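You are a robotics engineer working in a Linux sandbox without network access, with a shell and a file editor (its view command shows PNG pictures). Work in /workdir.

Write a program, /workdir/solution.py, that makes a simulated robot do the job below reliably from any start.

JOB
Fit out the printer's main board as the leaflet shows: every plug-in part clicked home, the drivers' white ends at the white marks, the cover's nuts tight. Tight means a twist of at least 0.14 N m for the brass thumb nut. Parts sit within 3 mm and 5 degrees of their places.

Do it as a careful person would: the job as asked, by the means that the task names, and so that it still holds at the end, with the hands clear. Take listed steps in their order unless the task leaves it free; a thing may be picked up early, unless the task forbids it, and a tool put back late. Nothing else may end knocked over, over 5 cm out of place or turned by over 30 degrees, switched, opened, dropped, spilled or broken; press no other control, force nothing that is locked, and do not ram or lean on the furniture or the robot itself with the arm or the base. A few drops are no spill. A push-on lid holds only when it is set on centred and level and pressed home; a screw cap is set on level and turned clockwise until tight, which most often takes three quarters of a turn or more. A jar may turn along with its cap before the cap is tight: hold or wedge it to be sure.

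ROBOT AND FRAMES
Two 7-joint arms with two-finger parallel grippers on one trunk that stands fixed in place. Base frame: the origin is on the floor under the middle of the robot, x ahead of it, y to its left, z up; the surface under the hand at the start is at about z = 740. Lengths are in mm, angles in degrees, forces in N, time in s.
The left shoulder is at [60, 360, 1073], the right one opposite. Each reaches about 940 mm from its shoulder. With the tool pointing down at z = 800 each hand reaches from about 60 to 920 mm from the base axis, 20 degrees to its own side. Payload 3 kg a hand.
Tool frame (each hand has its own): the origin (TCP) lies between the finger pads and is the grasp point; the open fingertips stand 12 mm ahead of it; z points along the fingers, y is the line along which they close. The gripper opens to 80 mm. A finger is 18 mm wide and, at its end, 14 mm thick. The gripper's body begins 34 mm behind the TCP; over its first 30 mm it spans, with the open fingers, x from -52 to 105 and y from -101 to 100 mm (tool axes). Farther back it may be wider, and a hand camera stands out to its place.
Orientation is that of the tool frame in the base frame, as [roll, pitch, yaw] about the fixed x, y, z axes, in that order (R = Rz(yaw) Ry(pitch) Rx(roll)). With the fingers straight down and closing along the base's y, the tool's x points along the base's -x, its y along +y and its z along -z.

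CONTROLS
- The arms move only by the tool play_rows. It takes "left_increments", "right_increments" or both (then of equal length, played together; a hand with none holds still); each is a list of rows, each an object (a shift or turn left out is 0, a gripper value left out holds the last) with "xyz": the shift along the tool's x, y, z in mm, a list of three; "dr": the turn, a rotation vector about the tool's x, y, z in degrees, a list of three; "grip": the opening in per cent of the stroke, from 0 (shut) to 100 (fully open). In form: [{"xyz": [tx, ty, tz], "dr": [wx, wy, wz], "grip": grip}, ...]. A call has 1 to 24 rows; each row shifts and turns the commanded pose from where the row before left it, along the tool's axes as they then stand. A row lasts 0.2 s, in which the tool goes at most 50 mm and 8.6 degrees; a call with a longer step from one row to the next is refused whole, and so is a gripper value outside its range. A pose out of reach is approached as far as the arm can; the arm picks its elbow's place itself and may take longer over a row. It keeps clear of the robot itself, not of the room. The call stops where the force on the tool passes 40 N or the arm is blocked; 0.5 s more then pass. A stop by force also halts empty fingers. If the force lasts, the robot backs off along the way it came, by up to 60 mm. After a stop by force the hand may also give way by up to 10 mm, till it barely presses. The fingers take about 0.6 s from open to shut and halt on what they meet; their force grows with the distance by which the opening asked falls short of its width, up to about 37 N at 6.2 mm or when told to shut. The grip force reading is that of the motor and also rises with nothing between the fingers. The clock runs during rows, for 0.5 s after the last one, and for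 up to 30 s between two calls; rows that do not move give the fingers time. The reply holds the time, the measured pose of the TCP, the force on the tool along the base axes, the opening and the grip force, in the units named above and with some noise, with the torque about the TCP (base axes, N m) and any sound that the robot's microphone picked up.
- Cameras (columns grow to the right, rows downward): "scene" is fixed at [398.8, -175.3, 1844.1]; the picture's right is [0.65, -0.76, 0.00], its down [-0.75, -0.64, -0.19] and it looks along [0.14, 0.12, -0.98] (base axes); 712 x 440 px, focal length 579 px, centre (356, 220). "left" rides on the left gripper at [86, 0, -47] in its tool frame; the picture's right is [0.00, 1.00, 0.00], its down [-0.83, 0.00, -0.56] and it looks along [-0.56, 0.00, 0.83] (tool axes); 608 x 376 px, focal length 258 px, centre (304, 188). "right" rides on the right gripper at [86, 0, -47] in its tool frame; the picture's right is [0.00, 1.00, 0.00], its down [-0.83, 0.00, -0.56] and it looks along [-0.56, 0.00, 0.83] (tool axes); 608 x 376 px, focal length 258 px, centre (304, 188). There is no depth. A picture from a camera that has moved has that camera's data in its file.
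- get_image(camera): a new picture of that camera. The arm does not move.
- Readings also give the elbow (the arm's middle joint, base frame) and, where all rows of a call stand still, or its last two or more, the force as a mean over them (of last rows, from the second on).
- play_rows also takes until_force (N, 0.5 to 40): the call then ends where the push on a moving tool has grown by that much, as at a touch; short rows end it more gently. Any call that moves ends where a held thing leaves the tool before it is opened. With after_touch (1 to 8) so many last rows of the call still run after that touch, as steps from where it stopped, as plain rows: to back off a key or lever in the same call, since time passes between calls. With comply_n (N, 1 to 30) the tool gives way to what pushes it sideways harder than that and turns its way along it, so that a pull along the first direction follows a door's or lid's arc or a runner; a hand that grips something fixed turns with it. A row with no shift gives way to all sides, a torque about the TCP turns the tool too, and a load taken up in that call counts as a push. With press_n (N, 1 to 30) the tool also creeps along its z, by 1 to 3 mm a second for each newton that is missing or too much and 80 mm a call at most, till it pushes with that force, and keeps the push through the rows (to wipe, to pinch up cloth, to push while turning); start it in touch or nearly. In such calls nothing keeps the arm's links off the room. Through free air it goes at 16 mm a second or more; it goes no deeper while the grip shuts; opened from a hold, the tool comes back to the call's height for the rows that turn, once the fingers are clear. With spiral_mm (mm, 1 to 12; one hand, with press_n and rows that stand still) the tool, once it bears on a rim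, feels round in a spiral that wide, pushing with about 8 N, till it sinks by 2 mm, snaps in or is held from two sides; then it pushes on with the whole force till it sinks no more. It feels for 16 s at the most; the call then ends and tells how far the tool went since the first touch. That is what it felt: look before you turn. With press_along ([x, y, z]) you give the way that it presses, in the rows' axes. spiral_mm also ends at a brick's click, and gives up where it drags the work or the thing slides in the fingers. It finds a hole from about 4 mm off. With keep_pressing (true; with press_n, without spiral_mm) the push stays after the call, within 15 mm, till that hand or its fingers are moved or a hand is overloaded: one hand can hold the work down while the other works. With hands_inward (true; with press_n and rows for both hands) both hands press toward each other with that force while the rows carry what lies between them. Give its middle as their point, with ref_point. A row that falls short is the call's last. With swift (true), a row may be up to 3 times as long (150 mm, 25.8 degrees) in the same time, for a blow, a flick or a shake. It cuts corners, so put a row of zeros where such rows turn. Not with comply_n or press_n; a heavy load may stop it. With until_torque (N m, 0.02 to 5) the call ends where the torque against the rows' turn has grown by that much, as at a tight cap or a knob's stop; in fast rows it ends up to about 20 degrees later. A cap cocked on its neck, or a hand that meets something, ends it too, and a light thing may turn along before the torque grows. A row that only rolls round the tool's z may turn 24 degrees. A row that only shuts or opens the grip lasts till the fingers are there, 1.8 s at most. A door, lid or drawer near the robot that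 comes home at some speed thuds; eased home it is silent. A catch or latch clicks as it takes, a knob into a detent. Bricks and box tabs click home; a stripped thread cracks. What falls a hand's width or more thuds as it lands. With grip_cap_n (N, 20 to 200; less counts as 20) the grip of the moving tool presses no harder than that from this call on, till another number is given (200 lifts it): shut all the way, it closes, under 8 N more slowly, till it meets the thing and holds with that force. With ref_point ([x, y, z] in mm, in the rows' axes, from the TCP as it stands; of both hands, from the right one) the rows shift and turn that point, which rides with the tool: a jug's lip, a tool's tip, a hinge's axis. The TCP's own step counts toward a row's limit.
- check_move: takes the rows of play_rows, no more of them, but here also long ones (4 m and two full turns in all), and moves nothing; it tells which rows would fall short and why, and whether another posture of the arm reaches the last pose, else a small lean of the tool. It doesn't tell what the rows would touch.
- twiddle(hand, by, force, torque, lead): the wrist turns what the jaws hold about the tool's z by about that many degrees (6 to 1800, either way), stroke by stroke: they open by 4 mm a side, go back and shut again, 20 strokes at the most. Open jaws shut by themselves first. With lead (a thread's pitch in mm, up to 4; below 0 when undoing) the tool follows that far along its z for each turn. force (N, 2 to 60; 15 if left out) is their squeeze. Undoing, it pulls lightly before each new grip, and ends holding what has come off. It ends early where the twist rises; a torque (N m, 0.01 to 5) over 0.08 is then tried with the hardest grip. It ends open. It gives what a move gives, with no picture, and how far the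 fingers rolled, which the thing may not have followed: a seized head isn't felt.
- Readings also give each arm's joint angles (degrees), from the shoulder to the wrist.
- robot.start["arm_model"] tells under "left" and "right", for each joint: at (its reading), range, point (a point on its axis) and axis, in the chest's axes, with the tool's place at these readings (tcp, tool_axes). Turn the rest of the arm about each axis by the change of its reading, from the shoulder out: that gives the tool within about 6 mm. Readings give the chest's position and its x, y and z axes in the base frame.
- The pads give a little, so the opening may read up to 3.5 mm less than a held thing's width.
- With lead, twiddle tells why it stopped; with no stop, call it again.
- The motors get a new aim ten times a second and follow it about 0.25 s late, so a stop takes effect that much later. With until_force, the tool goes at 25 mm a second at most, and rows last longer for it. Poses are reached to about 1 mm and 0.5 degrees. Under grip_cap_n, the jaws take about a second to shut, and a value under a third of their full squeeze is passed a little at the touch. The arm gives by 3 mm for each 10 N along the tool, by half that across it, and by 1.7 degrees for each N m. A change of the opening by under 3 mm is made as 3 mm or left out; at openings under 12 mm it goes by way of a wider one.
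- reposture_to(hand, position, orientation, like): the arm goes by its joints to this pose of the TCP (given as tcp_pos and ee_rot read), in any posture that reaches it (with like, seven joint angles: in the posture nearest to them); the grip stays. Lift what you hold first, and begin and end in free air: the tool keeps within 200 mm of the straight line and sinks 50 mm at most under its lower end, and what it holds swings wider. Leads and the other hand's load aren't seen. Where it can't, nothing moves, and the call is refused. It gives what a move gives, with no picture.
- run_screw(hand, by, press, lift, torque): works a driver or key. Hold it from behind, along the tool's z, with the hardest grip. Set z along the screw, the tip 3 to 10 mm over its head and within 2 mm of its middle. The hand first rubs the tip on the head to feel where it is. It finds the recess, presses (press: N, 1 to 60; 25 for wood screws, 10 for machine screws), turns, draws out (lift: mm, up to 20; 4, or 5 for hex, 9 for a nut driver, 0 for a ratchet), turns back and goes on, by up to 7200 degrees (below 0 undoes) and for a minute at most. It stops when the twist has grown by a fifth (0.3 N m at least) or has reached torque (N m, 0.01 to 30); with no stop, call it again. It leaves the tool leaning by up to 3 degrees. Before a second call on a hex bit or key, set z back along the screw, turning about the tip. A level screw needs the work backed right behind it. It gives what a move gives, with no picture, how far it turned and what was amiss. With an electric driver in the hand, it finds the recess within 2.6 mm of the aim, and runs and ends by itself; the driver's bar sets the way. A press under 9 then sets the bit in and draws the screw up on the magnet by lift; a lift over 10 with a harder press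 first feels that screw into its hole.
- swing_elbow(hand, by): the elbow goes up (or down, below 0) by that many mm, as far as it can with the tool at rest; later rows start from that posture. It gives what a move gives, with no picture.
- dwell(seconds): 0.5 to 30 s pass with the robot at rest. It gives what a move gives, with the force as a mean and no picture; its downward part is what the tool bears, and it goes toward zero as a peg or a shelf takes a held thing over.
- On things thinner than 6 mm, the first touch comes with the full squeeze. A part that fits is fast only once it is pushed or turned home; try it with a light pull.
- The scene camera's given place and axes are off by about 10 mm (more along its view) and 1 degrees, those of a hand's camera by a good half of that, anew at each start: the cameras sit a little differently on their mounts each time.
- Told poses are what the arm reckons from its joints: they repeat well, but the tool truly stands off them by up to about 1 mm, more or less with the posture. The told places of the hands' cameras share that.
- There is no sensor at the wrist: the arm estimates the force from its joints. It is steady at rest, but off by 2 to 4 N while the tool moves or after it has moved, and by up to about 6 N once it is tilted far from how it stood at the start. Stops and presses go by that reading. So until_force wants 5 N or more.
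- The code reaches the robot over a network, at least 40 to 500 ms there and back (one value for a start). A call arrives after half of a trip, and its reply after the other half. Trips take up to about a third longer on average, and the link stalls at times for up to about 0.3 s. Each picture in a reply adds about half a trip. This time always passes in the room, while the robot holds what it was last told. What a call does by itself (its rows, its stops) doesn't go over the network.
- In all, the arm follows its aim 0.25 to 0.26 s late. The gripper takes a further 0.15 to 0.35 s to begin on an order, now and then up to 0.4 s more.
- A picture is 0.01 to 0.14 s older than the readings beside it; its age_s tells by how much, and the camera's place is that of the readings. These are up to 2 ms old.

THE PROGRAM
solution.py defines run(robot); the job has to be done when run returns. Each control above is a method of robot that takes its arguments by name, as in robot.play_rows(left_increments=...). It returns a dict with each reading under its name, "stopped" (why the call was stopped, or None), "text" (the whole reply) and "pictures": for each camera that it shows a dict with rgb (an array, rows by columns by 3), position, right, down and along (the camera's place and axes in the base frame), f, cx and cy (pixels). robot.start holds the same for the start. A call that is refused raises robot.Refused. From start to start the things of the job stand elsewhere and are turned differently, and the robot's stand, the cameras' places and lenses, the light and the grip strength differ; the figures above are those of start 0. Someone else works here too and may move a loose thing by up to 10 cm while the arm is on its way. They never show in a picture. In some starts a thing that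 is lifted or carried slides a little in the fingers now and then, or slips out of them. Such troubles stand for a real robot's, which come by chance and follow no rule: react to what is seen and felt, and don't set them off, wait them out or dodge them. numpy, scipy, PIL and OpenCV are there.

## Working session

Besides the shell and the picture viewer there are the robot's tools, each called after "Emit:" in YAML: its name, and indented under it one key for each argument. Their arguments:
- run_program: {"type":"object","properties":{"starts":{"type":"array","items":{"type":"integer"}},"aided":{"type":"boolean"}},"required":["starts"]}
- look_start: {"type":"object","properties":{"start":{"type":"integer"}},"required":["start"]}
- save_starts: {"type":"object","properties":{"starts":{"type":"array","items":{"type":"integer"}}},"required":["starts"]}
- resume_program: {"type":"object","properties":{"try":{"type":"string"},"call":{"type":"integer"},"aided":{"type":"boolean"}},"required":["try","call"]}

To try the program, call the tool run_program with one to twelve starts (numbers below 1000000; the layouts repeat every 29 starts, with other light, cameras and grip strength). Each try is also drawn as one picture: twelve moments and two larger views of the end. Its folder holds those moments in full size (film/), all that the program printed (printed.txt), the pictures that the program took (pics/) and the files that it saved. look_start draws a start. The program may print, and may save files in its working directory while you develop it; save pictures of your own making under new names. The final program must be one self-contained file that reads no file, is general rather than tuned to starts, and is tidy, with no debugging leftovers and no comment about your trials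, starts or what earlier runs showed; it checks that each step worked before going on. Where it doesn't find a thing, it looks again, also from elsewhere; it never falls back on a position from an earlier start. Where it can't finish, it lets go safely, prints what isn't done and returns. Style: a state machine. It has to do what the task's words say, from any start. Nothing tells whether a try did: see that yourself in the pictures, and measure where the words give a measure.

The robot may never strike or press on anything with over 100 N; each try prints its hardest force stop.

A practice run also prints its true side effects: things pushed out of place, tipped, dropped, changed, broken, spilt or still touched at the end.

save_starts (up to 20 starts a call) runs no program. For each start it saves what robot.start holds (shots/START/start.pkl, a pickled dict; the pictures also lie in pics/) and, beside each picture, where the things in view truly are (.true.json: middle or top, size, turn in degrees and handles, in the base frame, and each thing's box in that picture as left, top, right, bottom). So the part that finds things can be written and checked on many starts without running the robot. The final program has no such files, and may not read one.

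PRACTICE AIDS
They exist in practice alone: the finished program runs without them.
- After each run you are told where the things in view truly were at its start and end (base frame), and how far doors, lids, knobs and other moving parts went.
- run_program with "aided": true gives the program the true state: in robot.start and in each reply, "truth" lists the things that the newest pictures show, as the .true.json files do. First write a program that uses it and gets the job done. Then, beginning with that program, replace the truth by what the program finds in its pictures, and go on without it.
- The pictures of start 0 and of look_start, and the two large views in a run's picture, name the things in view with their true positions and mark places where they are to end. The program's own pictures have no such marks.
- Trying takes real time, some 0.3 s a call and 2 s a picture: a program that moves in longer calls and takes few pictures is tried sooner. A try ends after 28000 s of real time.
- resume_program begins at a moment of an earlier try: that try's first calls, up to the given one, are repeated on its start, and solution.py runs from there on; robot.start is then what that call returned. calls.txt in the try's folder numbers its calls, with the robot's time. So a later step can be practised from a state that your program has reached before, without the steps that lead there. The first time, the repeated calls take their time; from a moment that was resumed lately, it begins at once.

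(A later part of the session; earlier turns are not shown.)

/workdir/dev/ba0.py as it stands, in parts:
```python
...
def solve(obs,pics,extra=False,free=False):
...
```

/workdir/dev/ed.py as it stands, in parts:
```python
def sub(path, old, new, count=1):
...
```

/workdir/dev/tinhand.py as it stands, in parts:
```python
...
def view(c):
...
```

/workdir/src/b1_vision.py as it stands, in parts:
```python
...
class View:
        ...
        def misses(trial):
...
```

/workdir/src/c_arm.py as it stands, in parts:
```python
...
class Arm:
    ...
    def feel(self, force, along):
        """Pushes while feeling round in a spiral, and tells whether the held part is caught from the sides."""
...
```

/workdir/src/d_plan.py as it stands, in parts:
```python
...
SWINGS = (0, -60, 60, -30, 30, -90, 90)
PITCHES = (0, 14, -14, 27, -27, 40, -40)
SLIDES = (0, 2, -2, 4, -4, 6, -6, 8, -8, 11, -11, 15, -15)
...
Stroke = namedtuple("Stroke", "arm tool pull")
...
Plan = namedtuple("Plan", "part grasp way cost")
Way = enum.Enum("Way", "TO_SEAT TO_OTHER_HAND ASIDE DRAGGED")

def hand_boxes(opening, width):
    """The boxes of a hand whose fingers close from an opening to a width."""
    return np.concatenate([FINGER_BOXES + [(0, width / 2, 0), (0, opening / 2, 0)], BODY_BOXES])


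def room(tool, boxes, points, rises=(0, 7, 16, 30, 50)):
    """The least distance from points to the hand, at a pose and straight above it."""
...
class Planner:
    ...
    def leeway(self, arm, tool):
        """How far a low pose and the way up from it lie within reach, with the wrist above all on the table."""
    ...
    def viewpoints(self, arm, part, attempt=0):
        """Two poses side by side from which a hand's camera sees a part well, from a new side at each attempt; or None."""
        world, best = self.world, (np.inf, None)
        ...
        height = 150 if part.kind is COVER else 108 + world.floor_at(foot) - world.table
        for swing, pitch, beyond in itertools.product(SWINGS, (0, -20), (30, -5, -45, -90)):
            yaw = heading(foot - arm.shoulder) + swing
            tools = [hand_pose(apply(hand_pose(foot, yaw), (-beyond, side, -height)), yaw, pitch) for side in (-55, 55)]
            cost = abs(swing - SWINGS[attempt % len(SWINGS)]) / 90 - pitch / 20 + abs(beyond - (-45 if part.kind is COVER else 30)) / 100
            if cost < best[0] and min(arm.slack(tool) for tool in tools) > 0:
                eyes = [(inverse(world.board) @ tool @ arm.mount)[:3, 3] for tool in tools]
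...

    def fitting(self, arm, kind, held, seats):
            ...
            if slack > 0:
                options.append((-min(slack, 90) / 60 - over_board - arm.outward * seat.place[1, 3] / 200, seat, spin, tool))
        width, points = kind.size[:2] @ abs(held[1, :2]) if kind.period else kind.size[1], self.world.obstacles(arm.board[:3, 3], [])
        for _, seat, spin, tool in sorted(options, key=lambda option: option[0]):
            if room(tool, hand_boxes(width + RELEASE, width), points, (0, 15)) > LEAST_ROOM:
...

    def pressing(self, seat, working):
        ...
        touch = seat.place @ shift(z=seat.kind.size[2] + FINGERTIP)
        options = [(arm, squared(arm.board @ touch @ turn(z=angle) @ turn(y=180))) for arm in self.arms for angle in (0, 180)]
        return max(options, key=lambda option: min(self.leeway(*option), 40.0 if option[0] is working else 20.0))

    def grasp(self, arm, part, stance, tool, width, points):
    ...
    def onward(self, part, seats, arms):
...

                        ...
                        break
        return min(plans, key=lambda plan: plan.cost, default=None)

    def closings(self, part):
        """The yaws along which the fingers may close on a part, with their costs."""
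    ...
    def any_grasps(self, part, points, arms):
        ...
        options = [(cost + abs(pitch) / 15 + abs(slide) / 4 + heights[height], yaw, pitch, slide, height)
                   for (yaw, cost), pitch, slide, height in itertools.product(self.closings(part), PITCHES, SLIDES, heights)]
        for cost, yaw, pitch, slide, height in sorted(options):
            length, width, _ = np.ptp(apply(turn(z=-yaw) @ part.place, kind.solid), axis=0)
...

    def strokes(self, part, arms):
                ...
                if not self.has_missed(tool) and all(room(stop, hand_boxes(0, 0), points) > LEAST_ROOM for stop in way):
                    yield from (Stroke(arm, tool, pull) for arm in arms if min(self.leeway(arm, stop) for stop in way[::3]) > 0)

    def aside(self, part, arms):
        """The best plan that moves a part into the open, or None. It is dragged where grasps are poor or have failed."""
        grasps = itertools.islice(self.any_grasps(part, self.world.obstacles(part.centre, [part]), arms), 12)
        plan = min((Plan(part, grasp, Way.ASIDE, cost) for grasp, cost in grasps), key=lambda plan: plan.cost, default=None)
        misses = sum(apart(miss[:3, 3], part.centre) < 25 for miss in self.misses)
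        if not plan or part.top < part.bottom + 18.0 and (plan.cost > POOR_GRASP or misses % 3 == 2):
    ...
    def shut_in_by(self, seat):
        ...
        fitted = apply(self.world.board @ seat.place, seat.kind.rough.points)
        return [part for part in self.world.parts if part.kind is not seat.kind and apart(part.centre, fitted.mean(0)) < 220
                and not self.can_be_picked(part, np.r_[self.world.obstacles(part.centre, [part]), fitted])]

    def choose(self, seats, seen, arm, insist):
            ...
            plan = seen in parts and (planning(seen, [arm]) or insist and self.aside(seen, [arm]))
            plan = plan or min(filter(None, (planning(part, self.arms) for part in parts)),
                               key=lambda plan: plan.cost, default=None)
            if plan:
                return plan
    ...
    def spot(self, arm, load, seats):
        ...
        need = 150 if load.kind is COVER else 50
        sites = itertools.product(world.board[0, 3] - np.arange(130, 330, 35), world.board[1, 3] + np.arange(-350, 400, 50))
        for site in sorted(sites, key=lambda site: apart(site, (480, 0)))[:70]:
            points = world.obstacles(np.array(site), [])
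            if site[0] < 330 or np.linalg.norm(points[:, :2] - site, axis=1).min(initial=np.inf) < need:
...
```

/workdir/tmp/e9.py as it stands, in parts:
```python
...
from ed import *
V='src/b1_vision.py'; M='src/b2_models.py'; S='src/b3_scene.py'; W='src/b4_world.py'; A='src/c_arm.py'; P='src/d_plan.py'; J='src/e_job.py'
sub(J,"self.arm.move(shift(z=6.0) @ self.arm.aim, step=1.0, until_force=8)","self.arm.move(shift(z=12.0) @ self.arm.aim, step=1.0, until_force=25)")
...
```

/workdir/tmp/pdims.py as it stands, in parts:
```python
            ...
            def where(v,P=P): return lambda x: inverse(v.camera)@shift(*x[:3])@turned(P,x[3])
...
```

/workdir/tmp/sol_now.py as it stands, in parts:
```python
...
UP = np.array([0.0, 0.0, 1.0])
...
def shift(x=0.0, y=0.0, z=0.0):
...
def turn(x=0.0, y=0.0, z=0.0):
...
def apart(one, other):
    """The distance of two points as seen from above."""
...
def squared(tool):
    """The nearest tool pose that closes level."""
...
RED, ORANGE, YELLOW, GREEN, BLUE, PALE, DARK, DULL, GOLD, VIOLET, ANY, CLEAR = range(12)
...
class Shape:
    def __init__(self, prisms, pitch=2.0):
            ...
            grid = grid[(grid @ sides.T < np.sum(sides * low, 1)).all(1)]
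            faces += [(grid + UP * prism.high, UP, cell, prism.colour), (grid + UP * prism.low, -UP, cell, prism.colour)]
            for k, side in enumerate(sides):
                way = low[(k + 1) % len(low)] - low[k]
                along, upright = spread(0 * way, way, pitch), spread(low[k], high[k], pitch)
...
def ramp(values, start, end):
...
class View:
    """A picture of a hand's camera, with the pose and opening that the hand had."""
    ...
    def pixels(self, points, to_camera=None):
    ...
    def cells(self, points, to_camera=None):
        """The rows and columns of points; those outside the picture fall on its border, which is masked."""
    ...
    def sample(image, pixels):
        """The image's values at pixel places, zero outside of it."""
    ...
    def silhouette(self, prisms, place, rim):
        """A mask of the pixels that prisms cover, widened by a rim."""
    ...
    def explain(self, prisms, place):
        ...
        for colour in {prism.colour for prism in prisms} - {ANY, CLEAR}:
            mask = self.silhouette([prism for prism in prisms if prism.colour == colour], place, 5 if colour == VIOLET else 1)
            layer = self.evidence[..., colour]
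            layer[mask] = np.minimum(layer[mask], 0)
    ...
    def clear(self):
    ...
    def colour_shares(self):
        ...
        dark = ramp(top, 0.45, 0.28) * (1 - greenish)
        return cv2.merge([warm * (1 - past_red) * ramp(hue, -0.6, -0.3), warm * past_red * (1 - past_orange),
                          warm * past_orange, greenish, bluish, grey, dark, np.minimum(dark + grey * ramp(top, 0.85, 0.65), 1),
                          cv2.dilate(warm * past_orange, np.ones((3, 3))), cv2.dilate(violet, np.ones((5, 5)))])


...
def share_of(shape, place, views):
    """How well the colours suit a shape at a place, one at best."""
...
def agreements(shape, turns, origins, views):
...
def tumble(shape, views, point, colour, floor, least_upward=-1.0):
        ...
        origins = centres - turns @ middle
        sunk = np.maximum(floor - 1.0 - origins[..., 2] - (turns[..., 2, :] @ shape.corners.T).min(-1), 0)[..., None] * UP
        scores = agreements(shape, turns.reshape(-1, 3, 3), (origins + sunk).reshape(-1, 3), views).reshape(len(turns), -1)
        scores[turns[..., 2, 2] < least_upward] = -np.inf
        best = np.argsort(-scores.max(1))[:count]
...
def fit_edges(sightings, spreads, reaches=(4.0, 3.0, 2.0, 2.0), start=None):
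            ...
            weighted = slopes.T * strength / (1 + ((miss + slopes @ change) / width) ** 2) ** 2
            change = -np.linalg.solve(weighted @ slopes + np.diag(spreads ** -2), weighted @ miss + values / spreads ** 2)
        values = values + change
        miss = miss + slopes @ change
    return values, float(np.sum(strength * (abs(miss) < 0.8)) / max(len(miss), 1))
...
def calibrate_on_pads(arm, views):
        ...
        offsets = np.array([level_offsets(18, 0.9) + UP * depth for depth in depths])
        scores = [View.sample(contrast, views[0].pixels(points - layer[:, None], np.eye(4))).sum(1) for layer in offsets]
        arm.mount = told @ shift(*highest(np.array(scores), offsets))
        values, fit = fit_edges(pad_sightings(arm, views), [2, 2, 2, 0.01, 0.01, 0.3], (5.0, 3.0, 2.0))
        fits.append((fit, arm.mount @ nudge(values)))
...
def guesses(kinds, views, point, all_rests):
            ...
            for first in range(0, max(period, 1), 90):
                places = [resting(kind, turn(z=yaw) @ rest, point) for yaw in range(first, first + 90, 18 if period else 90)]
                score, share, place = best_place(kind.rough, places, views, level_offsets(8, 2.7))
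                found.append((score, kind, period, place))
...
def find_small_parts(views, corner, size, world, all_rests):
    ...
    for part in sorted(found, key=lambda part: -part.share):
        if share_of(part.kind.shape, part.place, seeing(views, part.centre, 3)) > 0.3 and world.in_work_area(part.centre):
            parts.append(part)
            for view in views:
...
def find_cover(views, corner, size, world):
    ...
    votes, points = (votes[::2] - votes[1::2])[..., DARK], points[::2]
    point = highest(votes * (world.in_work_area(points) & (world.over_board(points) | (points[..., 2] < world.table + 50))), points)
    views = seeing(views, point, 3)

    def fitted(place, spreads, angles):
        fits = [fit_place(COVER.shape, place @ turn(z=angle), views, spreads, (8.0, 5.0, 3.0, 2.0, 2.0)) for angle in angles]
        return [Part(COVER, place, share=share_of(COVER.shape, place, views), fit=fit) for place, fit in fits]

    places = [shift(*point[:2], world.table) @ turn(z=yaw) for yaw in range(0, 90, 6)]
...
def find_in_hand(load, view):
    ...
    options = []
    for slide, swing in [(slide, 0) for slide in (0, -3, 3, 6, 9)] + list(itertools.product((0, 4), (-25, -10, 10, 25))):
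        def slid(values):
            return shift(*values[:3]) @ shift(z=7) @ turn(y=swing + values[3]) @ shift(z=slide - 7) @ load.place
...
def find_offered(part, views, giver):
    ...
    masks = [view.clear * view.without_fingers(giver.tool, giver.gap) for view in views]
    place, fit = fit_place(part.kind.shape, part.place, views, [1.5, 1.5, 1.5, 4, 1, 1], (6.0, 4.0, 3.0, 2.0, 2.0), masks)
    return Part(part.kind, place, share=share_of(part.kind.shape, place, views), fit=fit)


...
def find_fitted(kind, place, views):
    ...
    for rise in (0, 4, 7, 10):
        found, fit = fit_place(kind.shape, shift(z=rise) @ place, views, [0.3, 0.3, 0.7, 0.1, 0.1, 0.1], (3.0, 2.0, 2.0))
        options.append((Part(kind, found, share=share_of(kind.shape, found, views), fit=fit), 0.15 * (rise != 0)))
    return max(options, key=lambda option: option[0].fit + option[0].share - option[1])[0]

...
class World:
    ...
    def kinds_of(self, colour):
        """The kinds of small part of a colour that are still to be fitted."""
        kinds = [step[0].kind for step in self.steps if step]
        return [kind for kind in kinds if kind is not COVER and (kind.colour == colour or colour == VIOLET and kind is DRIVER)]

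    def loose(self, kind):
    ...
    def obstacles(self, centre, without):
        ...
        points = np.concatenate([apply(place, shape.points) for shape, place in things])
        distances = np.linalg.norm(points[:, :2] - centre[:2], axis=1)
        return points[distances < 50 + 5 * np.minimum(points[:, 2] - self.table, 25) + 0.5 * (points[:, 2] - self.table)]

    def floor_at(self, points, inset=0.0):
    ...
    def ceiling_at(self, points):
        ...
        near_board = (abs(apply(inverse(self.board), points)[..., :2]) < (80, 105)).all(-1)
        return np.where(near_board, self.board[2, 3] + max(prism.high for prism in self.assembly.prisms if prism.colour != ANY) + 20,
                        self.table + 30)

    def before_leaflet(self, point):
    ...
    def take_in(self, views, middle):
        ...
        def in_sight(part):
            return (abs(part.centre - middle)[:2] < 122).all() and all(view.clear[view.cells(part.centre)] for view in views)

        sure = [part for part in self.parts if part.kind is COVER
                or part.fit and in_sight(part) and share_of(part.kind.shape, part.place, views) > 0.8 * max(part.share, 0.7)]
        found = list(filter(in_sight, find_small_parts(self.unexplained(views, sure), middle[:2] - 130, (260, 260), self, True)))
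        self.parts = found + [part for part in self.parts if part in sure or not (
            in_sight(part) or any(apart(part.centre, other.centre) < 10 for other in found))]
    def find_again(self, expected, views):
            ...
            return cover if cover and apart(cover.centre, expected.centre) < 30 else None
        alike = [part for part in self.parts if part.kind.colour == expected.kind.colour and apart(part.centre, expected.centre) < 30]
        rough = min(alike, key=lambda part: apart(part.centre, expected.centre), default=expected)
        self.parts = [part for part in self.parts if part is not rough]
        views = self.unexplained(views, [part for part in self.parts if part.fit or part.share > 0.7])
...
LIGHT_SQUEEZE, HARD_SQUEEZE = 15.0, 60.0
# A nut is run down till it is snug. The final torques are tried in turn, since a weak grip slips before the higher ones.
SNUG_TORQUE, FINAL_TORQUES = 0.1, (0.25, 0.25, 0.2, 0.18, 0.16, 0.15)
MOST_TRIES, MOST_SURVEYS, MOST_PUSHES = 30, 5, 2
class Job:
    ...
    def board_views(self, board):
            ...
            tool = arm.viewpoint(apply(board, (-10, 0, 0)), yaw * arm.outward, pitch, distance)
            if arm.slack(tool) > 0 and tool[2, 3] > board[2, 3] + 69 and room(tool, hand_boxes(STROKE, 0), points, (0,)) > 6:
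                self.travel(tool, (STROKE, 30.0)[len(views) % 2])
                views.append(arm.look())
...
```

```bash
cd /workdir && export OMP_NUM_THREADS=1 OPENBLAS_NUM_THREADS=1 && mkdir -p tmp/src_044 && cp src/*.py tmp/src_044/ && python - <<'EOF'
import sys; sys.path.insert(0,'dev')
from ed import sub
V,S,W,P,J='src/b1_vision.py','src/b3_scene.py','src/b4_world.py','src/d_plan.py','src/e_job.py'
sub(V,'''            faces += [(grid + UP * prism.high, UP, cell, prism.colour), (grid + UP * prism.low, -UP, cell, prism.colour)]
''','''            faces += [(grid + UP * prism.high, UP, cell, prism.colour),
                      (grid + UP * prism.low, -UP, cell, prism.colour)]
''')
sub(V,'''            mask = self.silhouette([prism for prism in prisms if prism.colour == colour], place, 5 if colour == VIOLET else 1)
''','''            rim = 5 if colour == VIOLET else 1
            mask = self.silhouette([prism for prism in prisms if prism.colour == colour], place, rim)
''')
sub(V,'''        return cv2.merge([warm * (1 - past_red) * ramp(hue, -0.6, -0.3), warm * past_red * (1 - past_orange),
                          warm * past_orange, greenish, bluish, grey, dark, np.minimum(dark + grey * ramp(top, 0.85, 0.65), 1),
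                          cv2.dilate(warm * past_orange, np.ones((3, 3))), cv2.dilate(violet, np.ones((5, 5)))])
''','''        dull = np.minimum(dark + grey * ramp(top, 0.85, 0.65), 1)
        return cv2.merge([warm * (1 - past_red) * ramp(hue, -0.6, -0.3), warm * past_red * (1 - past_orange),
                          warm * past_orange, greenish, bluish, grey, dark, dull,
                          cv2.dilate(warm * past_orange, np.ones((3, 3))), cv2.dilate(violet, np.ones((5, 5)))])
''')
sub(V,'''        sunk = np.maximum(floor - 1.0 - origins[..., 2] - (turns[..., 2, :] @ shape.corners.T).min(-1), 0)[..., None] * UP
        scores = agreements(shape, turns.reshape(-1, 3, 3), (origins + sunk).reshape(-1, 3), views).reshape(len(turns), -1)
''','''        bottoms = origins[..., 2] + (turns[..., 2, :] @ shape.corners.T).min(-1)
        sunk = np.maximum(floor - 1.0 - bottoms, 0)[..., None] * UP
        scores = agreements(shape, turns.reshape(-1, 3, 3), (origins + sunk).reshape(-1, 3), views)
        scores = scores.reshape(len(turns), -1)
''')
sub(V,'''            change = -np.linalg.solve(weighted @ slopes + np.diag(spreads ** -2), weighted @ miss + values / spreads ** 2)
''','''            change = -np.linalg.solve(weighted @ slopes + np.diag(spreads ** -2),
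                                      weighted @ miss + values / spreads ** 2)
''')
sub(S,'''        scores = [View.sample(contrast, views[0].pixels(points - layer[:, None], np.eye(4))).sum(1) for layer in offsets]
''','''        scores = [View.sample(contrast, views[0].pixels(points - layer[:, None], np.eye(4))).sum(1)
                  for layer in offsets]
''')
sub(S,'''                places = [resting(kind, turn(z=yaw) @ rest, point) for yaw in range(first, first + 90, 18 if period else 90)]
''','''                yaws = range(first, first + 90, 18 if period else 90)
                places = [resting(kind, turn(z=yaw) @ rest, point) for yaw in yaws]
''')
sub(S,'''        if share_of(part.kind.shape, part.place, seeing(views, part.centre, 3)) > 0.3 and world.in_work_area(part.centre):
''','''        share = share_of(part.kind.shape, part.place, seeing(views, part.centre, 3))
        if share > 0.3 and world.in_work_area(part.centre):
''')
sub(S,'''    point = highest(votes * (world.in_work_area(points) & (world.over_board(points) | (points[..., 2] < world.table + 50))), points)
''','''    possible = world.in_work_area(points) & (world.over_board(points) | (points[..., 2] < world.table + 50))
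    point = highest(votes * possible, points)
''')
sub(S,'''        fits = [fit_place(COVER.shape, place @ turn(z=angle), views, spreads, (8.0, 5.0, 3.0, 2.0, 2.0)) for angle in angles]
''','''        fits = [fit_place(COVER.shape, place @ turn(z=angle), views, spreads, (8.0, 5.0, 3.0, 2.0, 2.0))
                for angle in angles]
''')
sub(S,'''    for slide, swing in [(slide, 0) for slide in (0, -3, 3, 6, 9)] + list(itertools.product((0, 4), (-25, -10, 10, 25))):
''','''    for slide, swing in [*itertools.product((0, -3, 3, 6, 9), (0,)), *itertools.product((0, 4), (-25, -10, 10, 25))]:
''')
sub(S,'''    place, fit = fit_place(part.kind.shape, part.place, views, [1.5, 1.5, 1.5, 4, 1, 1], (6.0, 4.0, 3.0, 2.0, 2.0), masks)
''','''    place, fit = fit_place(part.kind.shape, part.place, views, [1.5, 1.5, 1.5, 4, 1, 1],
                           (6.0, 4.0, 3.0, 2.0, 2.0), masks)
''')
sub(S,'''        found, fit = fit_place(kind.shape, shift(z=rise) @ place, views, [0.3, 0.3, 0.7, 0.1, 0.1, 0.1], (3.0, 2.0, 2.0))
''','''        found, fit = fit_place(kind.shape, shift(z=rise) @ place, views, [0.3, 0.3, 0.7, 0.1, 0.1, 0.1],
                               (3.0, 2.0, 2.0))
''')
sub(W,'''        kinds = [step[0].kind for step in self.steps if step]
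        return [kind for kind in kinds if kind is not COVER and (kind.colour == colour or colour == VIOLET and kind is DRIVER)]
''','''        kinds = [step[0].kind for step in self.steps if step and step[0].kind is not COVER]
        return [kind for kind in kinds if kind.colour == colour or colour == VIOLET and kind is DRIVER]
''')
sub(W,'''        distances = np.linalg.norm(points[:, :2] - centre[:2], axis=1)
        return points[distances < 50 + 5 * np.minimum(points[:, 2] - self.table, 25) + 0.5 * (points[:, 2] - self.table)]
''','''        distances, heights = np.linalg.norm(points[:, :2] - centre[:2], axis=1), points[:, 2] - self.table
        return points[distances < 50 + 5 * np.minimum(heights, 25) + 0.5 * heights]
''')
sub(W,'''        return np.where(near_board, self.board[2, 3] + max(prism.high for prism in self.assembly.prisms if prism.colour != ANY) + 20,
                        self.table + 30)
''','''        top = self.board[2, 3] + max(prism.high for prism in self.assembly.prisms if prism.colour != ANY)
        return np.where(near_board, top + 20, self.table + 30)
''')
sub(W,'''            return (abs(part.centre - middle)[:2] < 122).all() and all(view.clear[view.cells(part.centre)] for view in views)

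        sure = [part for part in self.parts if part.kind is COVER
                or part.fit and in_sight(part) and share_of(part.kind.shape, part.place, views) > 0.8 * max(part.share, 0.7)]
        found = list(filter(in_sight, find_small_parts(self.unexplained(views, sure), middle[:2] - 130, (260, 260), self, True)))
''','''            near = (abs(part.centre - middle)[:2] < 122).all()
            return near and all(view.clear[view.cells(part.centre)] for view in views)

        def still_there(part):
            return in_sight(part) and share_of(part.kind.shape, part.place, views) > 0.8 * max(part.share, 0.7)

        sure = [part for part in self.parts if part.kind is COVER or part.fit and still_there(part)]
        found = find_small_parts(self.unexplained(views, sure), middle[:2] - 130, (260, 260), self, True)
        found = list(filter(in_sight, found))
''')
sub(W,'''        alike = [part for part in self.parts if part.kind.colour == expected.kind.colour and apart(part.centre, expected.centre) < 30]
''','''        alike = [part for part in self.parts
                 if part.kind.colour == expected.kind.colour and apart(part.centre, expected.centre) < 30]
''')
sub(P,'''"""Two poses side by side from which a hand's camera sees a part well, from a new side at each attempt; or None."""''',
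 '''"""Two poses side by side that show a part well to a hand's camera, from a new side at each attempt; or None."""''')
sub(P,'''        for swing, pitch, beyond in itertools.product(SWINGS, (0, -20), (30, -5, -45, -90)):
''','''        best_swing, best_beyond = SWINGS[attempt % len(SWINGS)], -45 if part.kind is COVER else 30
        for swing, pitch, beyond in itertools.product(SWINGS, (0, -20), (30, -5, -45, -90)):
''')
sub(P,'''            cost = abs(swing - SWINGS[attempt % len(SWINGS)]) / 90 - pitch / 20 + abs(beyond - (-45 if part.kind is COVER else 30)) / 100
''','''            cost = abs(swing - best_swing) / 90 - pitch / 20 + abs(beyond - best_beyond) / 100
''')
sub(P,'''                options.append((-min(slack, 90) / 60 - over_board - arm.outward * seat.place[1, 3] / 200, seat, spin, tool))
        width, points = kind.size[:2] @ abs(held[1, :2]) if kind.period else kind.size[1], self.world.obstacles(arm.board[:3, 3], [])
''','''                cost = -min(slack, 90) / 60 - over_board - arm.outward * seat.place[1, 3] / 200
                options.append((cost, seat, spin, tool))
        width = kind.size[:2] @ abs(held[1, :2]) if kind.period else kind.size[1]
        points = self.world.obstacles(arm.board[:3, 3], [])
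''')
sub(P,'''        options = [(arm, squared(arm.board @ touch @ turn(z=angle) @ turn(y=180))) for arm in self.arms for angle in (0, 180)]
''','''        options = [(arm, squared(arm.board @ touch @ turn(z=angle) @ turn(y=180)))
                   for arm in self.arms for angle in (0, 180)]
''')
sub(P,'''                   for (yaw, cost), pitch, slide, height in itertools.product(self.closings(part), PITCHES, SLIDES, heights)]
''','''                   for yaw, cost in self.closings(part) for pitch in PITCHES for slide in SLIDES for height in heights]
''')
sub(P,'''                    yield from (Stroke(arm, tool, pull) for arm in arms if min(self.leeway(arm, stop) for stop in way[::3]) > 0)
''','''                    yield from (Stroke(arm, tool, pull) for arm in arms
                                if min(self.leeway(arm, stop) for stop in way[::3]) > 0)
''')
sub(P,'''"""The best plan that moves a part into the open, or None. It is dragged where grasps are poor or have failed."""''',
 '''"""The best plan that moves a part into the open, or None. It is dragged if grasps are poor or have failed."""''')
sub(P,'''        plan = min((Plan(part, grasp, Way.ASIDE, cost) for grasp, cost in grasps), key=lambda plan: plan.cost, default=None)
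''','''        plan = cheapest(Plan(part, grasp, Way.ASIDE, cost) for grasp, cost in grasps)
''')
sub(P,'''        return min(plans, key=lambda plan: plan.cost, default=None)
''','''        return cheapest(plans)
''')
sub(P,'''            plan = plan or min(filter(None, (planning(part, self.arms) for part in parts)),
                               key=lambda plan: plan.cost, default=None)
''','''            plan = plan or cheapest(planning(part, self.arms) for part in parts)
''')
sub(P,'''def hand_boxes(opening, width):
''','''def cheapest(plans):
    return min(filter(None, plans), key=lambda plan: plan.cost, default=None)


def hand_boxes(opening, width):
''')
sub(P,'''        return [part for part in self.world.parts if part.kind is not seat.kind and apart(part.centre, fitted.mean(0)) < 220
                and not''','''        return [part for part in self.world.parts
                if part.kind is not seat.kind and apart(part.centre, fitted.mean(0)) < 220
                and not''')
sub(P,'''        sites = itertools.product(world.board[0, 3] - np.arange(130, 330, 35), world.board[1, 3] + np.arange(-350, 400, 50))
''','''        sites = itertools.product(world.board[0, 3] - np.arange(130, 330, 35),
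                                  world.board[1, 3] + np.arange(-350, 400, 50))
''')
sub(J,'''# A nut is run down till it is snug. The final torques are tried in turn, since a weak grip slips before the higher ones.
''','''# A nut is run down till it is snug. The final torques are tried in turn, as a weak grip slips before the higher ones.
''')
sub(J,'''            if arm.slack(tool) > 0 and tool[2, 3] > board[2, 3] + 69 and room(tool, hand_boxes(STROKE, 0), points, (0,)) > 6:
''','''            clear = tool[2, 3] > board[2, 3] + 69 and room(tool, hand_boxes(STROKE, 0), points, (0,)) > 6
            if clear and arm.slack(tool) > 0:
''')
EOF
awk 'length>120 {print FILENAME":"FNR": "$0}' src/*.py; dev/build.sh; cp solution.py tmp/sol_now.py; python tmp/q22.py 040_start54:870 024_start17:580 | cut -c1-150; grep -n -i "trial\|start [0-9]\|earlier\|debug\|TODO\|open(" solution.py; python - <<'EOF'
import re,ast
s=open('/workdir/solution.py').read(); t=ast.parse(s)
names=[n.name for n in ast.walk(t) if isinstance(n,(ast.FunctionDef,ast.ClassDef))]+[x.id for n in t.body if isinstance(n,ast.Assign) for tg in n.targets for x in ast.walk(tg) if isinstance(x,ast.Name)]
print([n for n in set(names) if len(re.findall(r'\b'+n+r'\b',s))<2])
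EOF
head -20 solution.py
```

```text
040_start54:870 867 0 ('nut', array([815.,   2., 749.]), 'ASIDE', 'left', 40, 167, np.float64(17.9)) 8.1s
040_start54:870 867 64 ('nut', array([815.,   2., 749.]), 'ASIDE', 'left', 40, 167, np.float64(17.9)) 7.0s
024_start17:580 577 0 ('sleeve', array([ 879., -101.,  745.]), 'ASIDE', 'right', -27, 11, np.float64(9.4)) 1.1s
024_start17:580 577 64 ('sleeve', array([ 879., -101.,  745.]), 'ASIDE', 'right', -27, 11, np.float64(9.4)) 1.2s
453:        def misses(trial):
454:            return np.concatenate([np.sum(view.pixels(points, where(trial)) * normals, 1) - lines
['check', 'insert', 'press_home', 'drag', 'hand_over', 'calibrate', 'screw', 'recover', 'set_down', 'finish']
import copy
import enum
import itertools
from collections import namedtuple
from functools import cached_property

import cv2
import numpy as np
from scipy.spatial import KDTree
from scipy.spatial.transform import Rotation

# ---------------------------------------------------------------------------------------------
# Poses: 4 x 4 matrices, mm and degrees
# ---------------------------------------------------------------------------------------------

UP = np.array([0.0, 0.0, 1.0])


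def pose(rotation=np.eye(3), position=(0, 0, 0)):
    matrix = np.eye(4)
```

```bash
cd /workdir && python - <<'EOF'
import sys; sys.path.insert(0,'dev')
from ed import sub
sub('src/b1_vision.py','def misses(trial):','def misses(guess):')
sub('src/b1_vision.py','where(trial)','where(guess)')
sub('src/a_base.py','import copy\n','''"""Fits out a printer's main board: plug-in parts, sleeves, cover and thumb nuts, in the leaflet's order.

The hands' cameras are calibrated on the fingers and on the board. Each part is found by laying a model of it over
the pictures, picked, passed to the other hand if it has to be stood up, and pushed or screwed home by feel.
The state machine is the class Job at the end.
"""
import copy
''')
EOF
dev/build.sh dev
```

```text
(no output)
```

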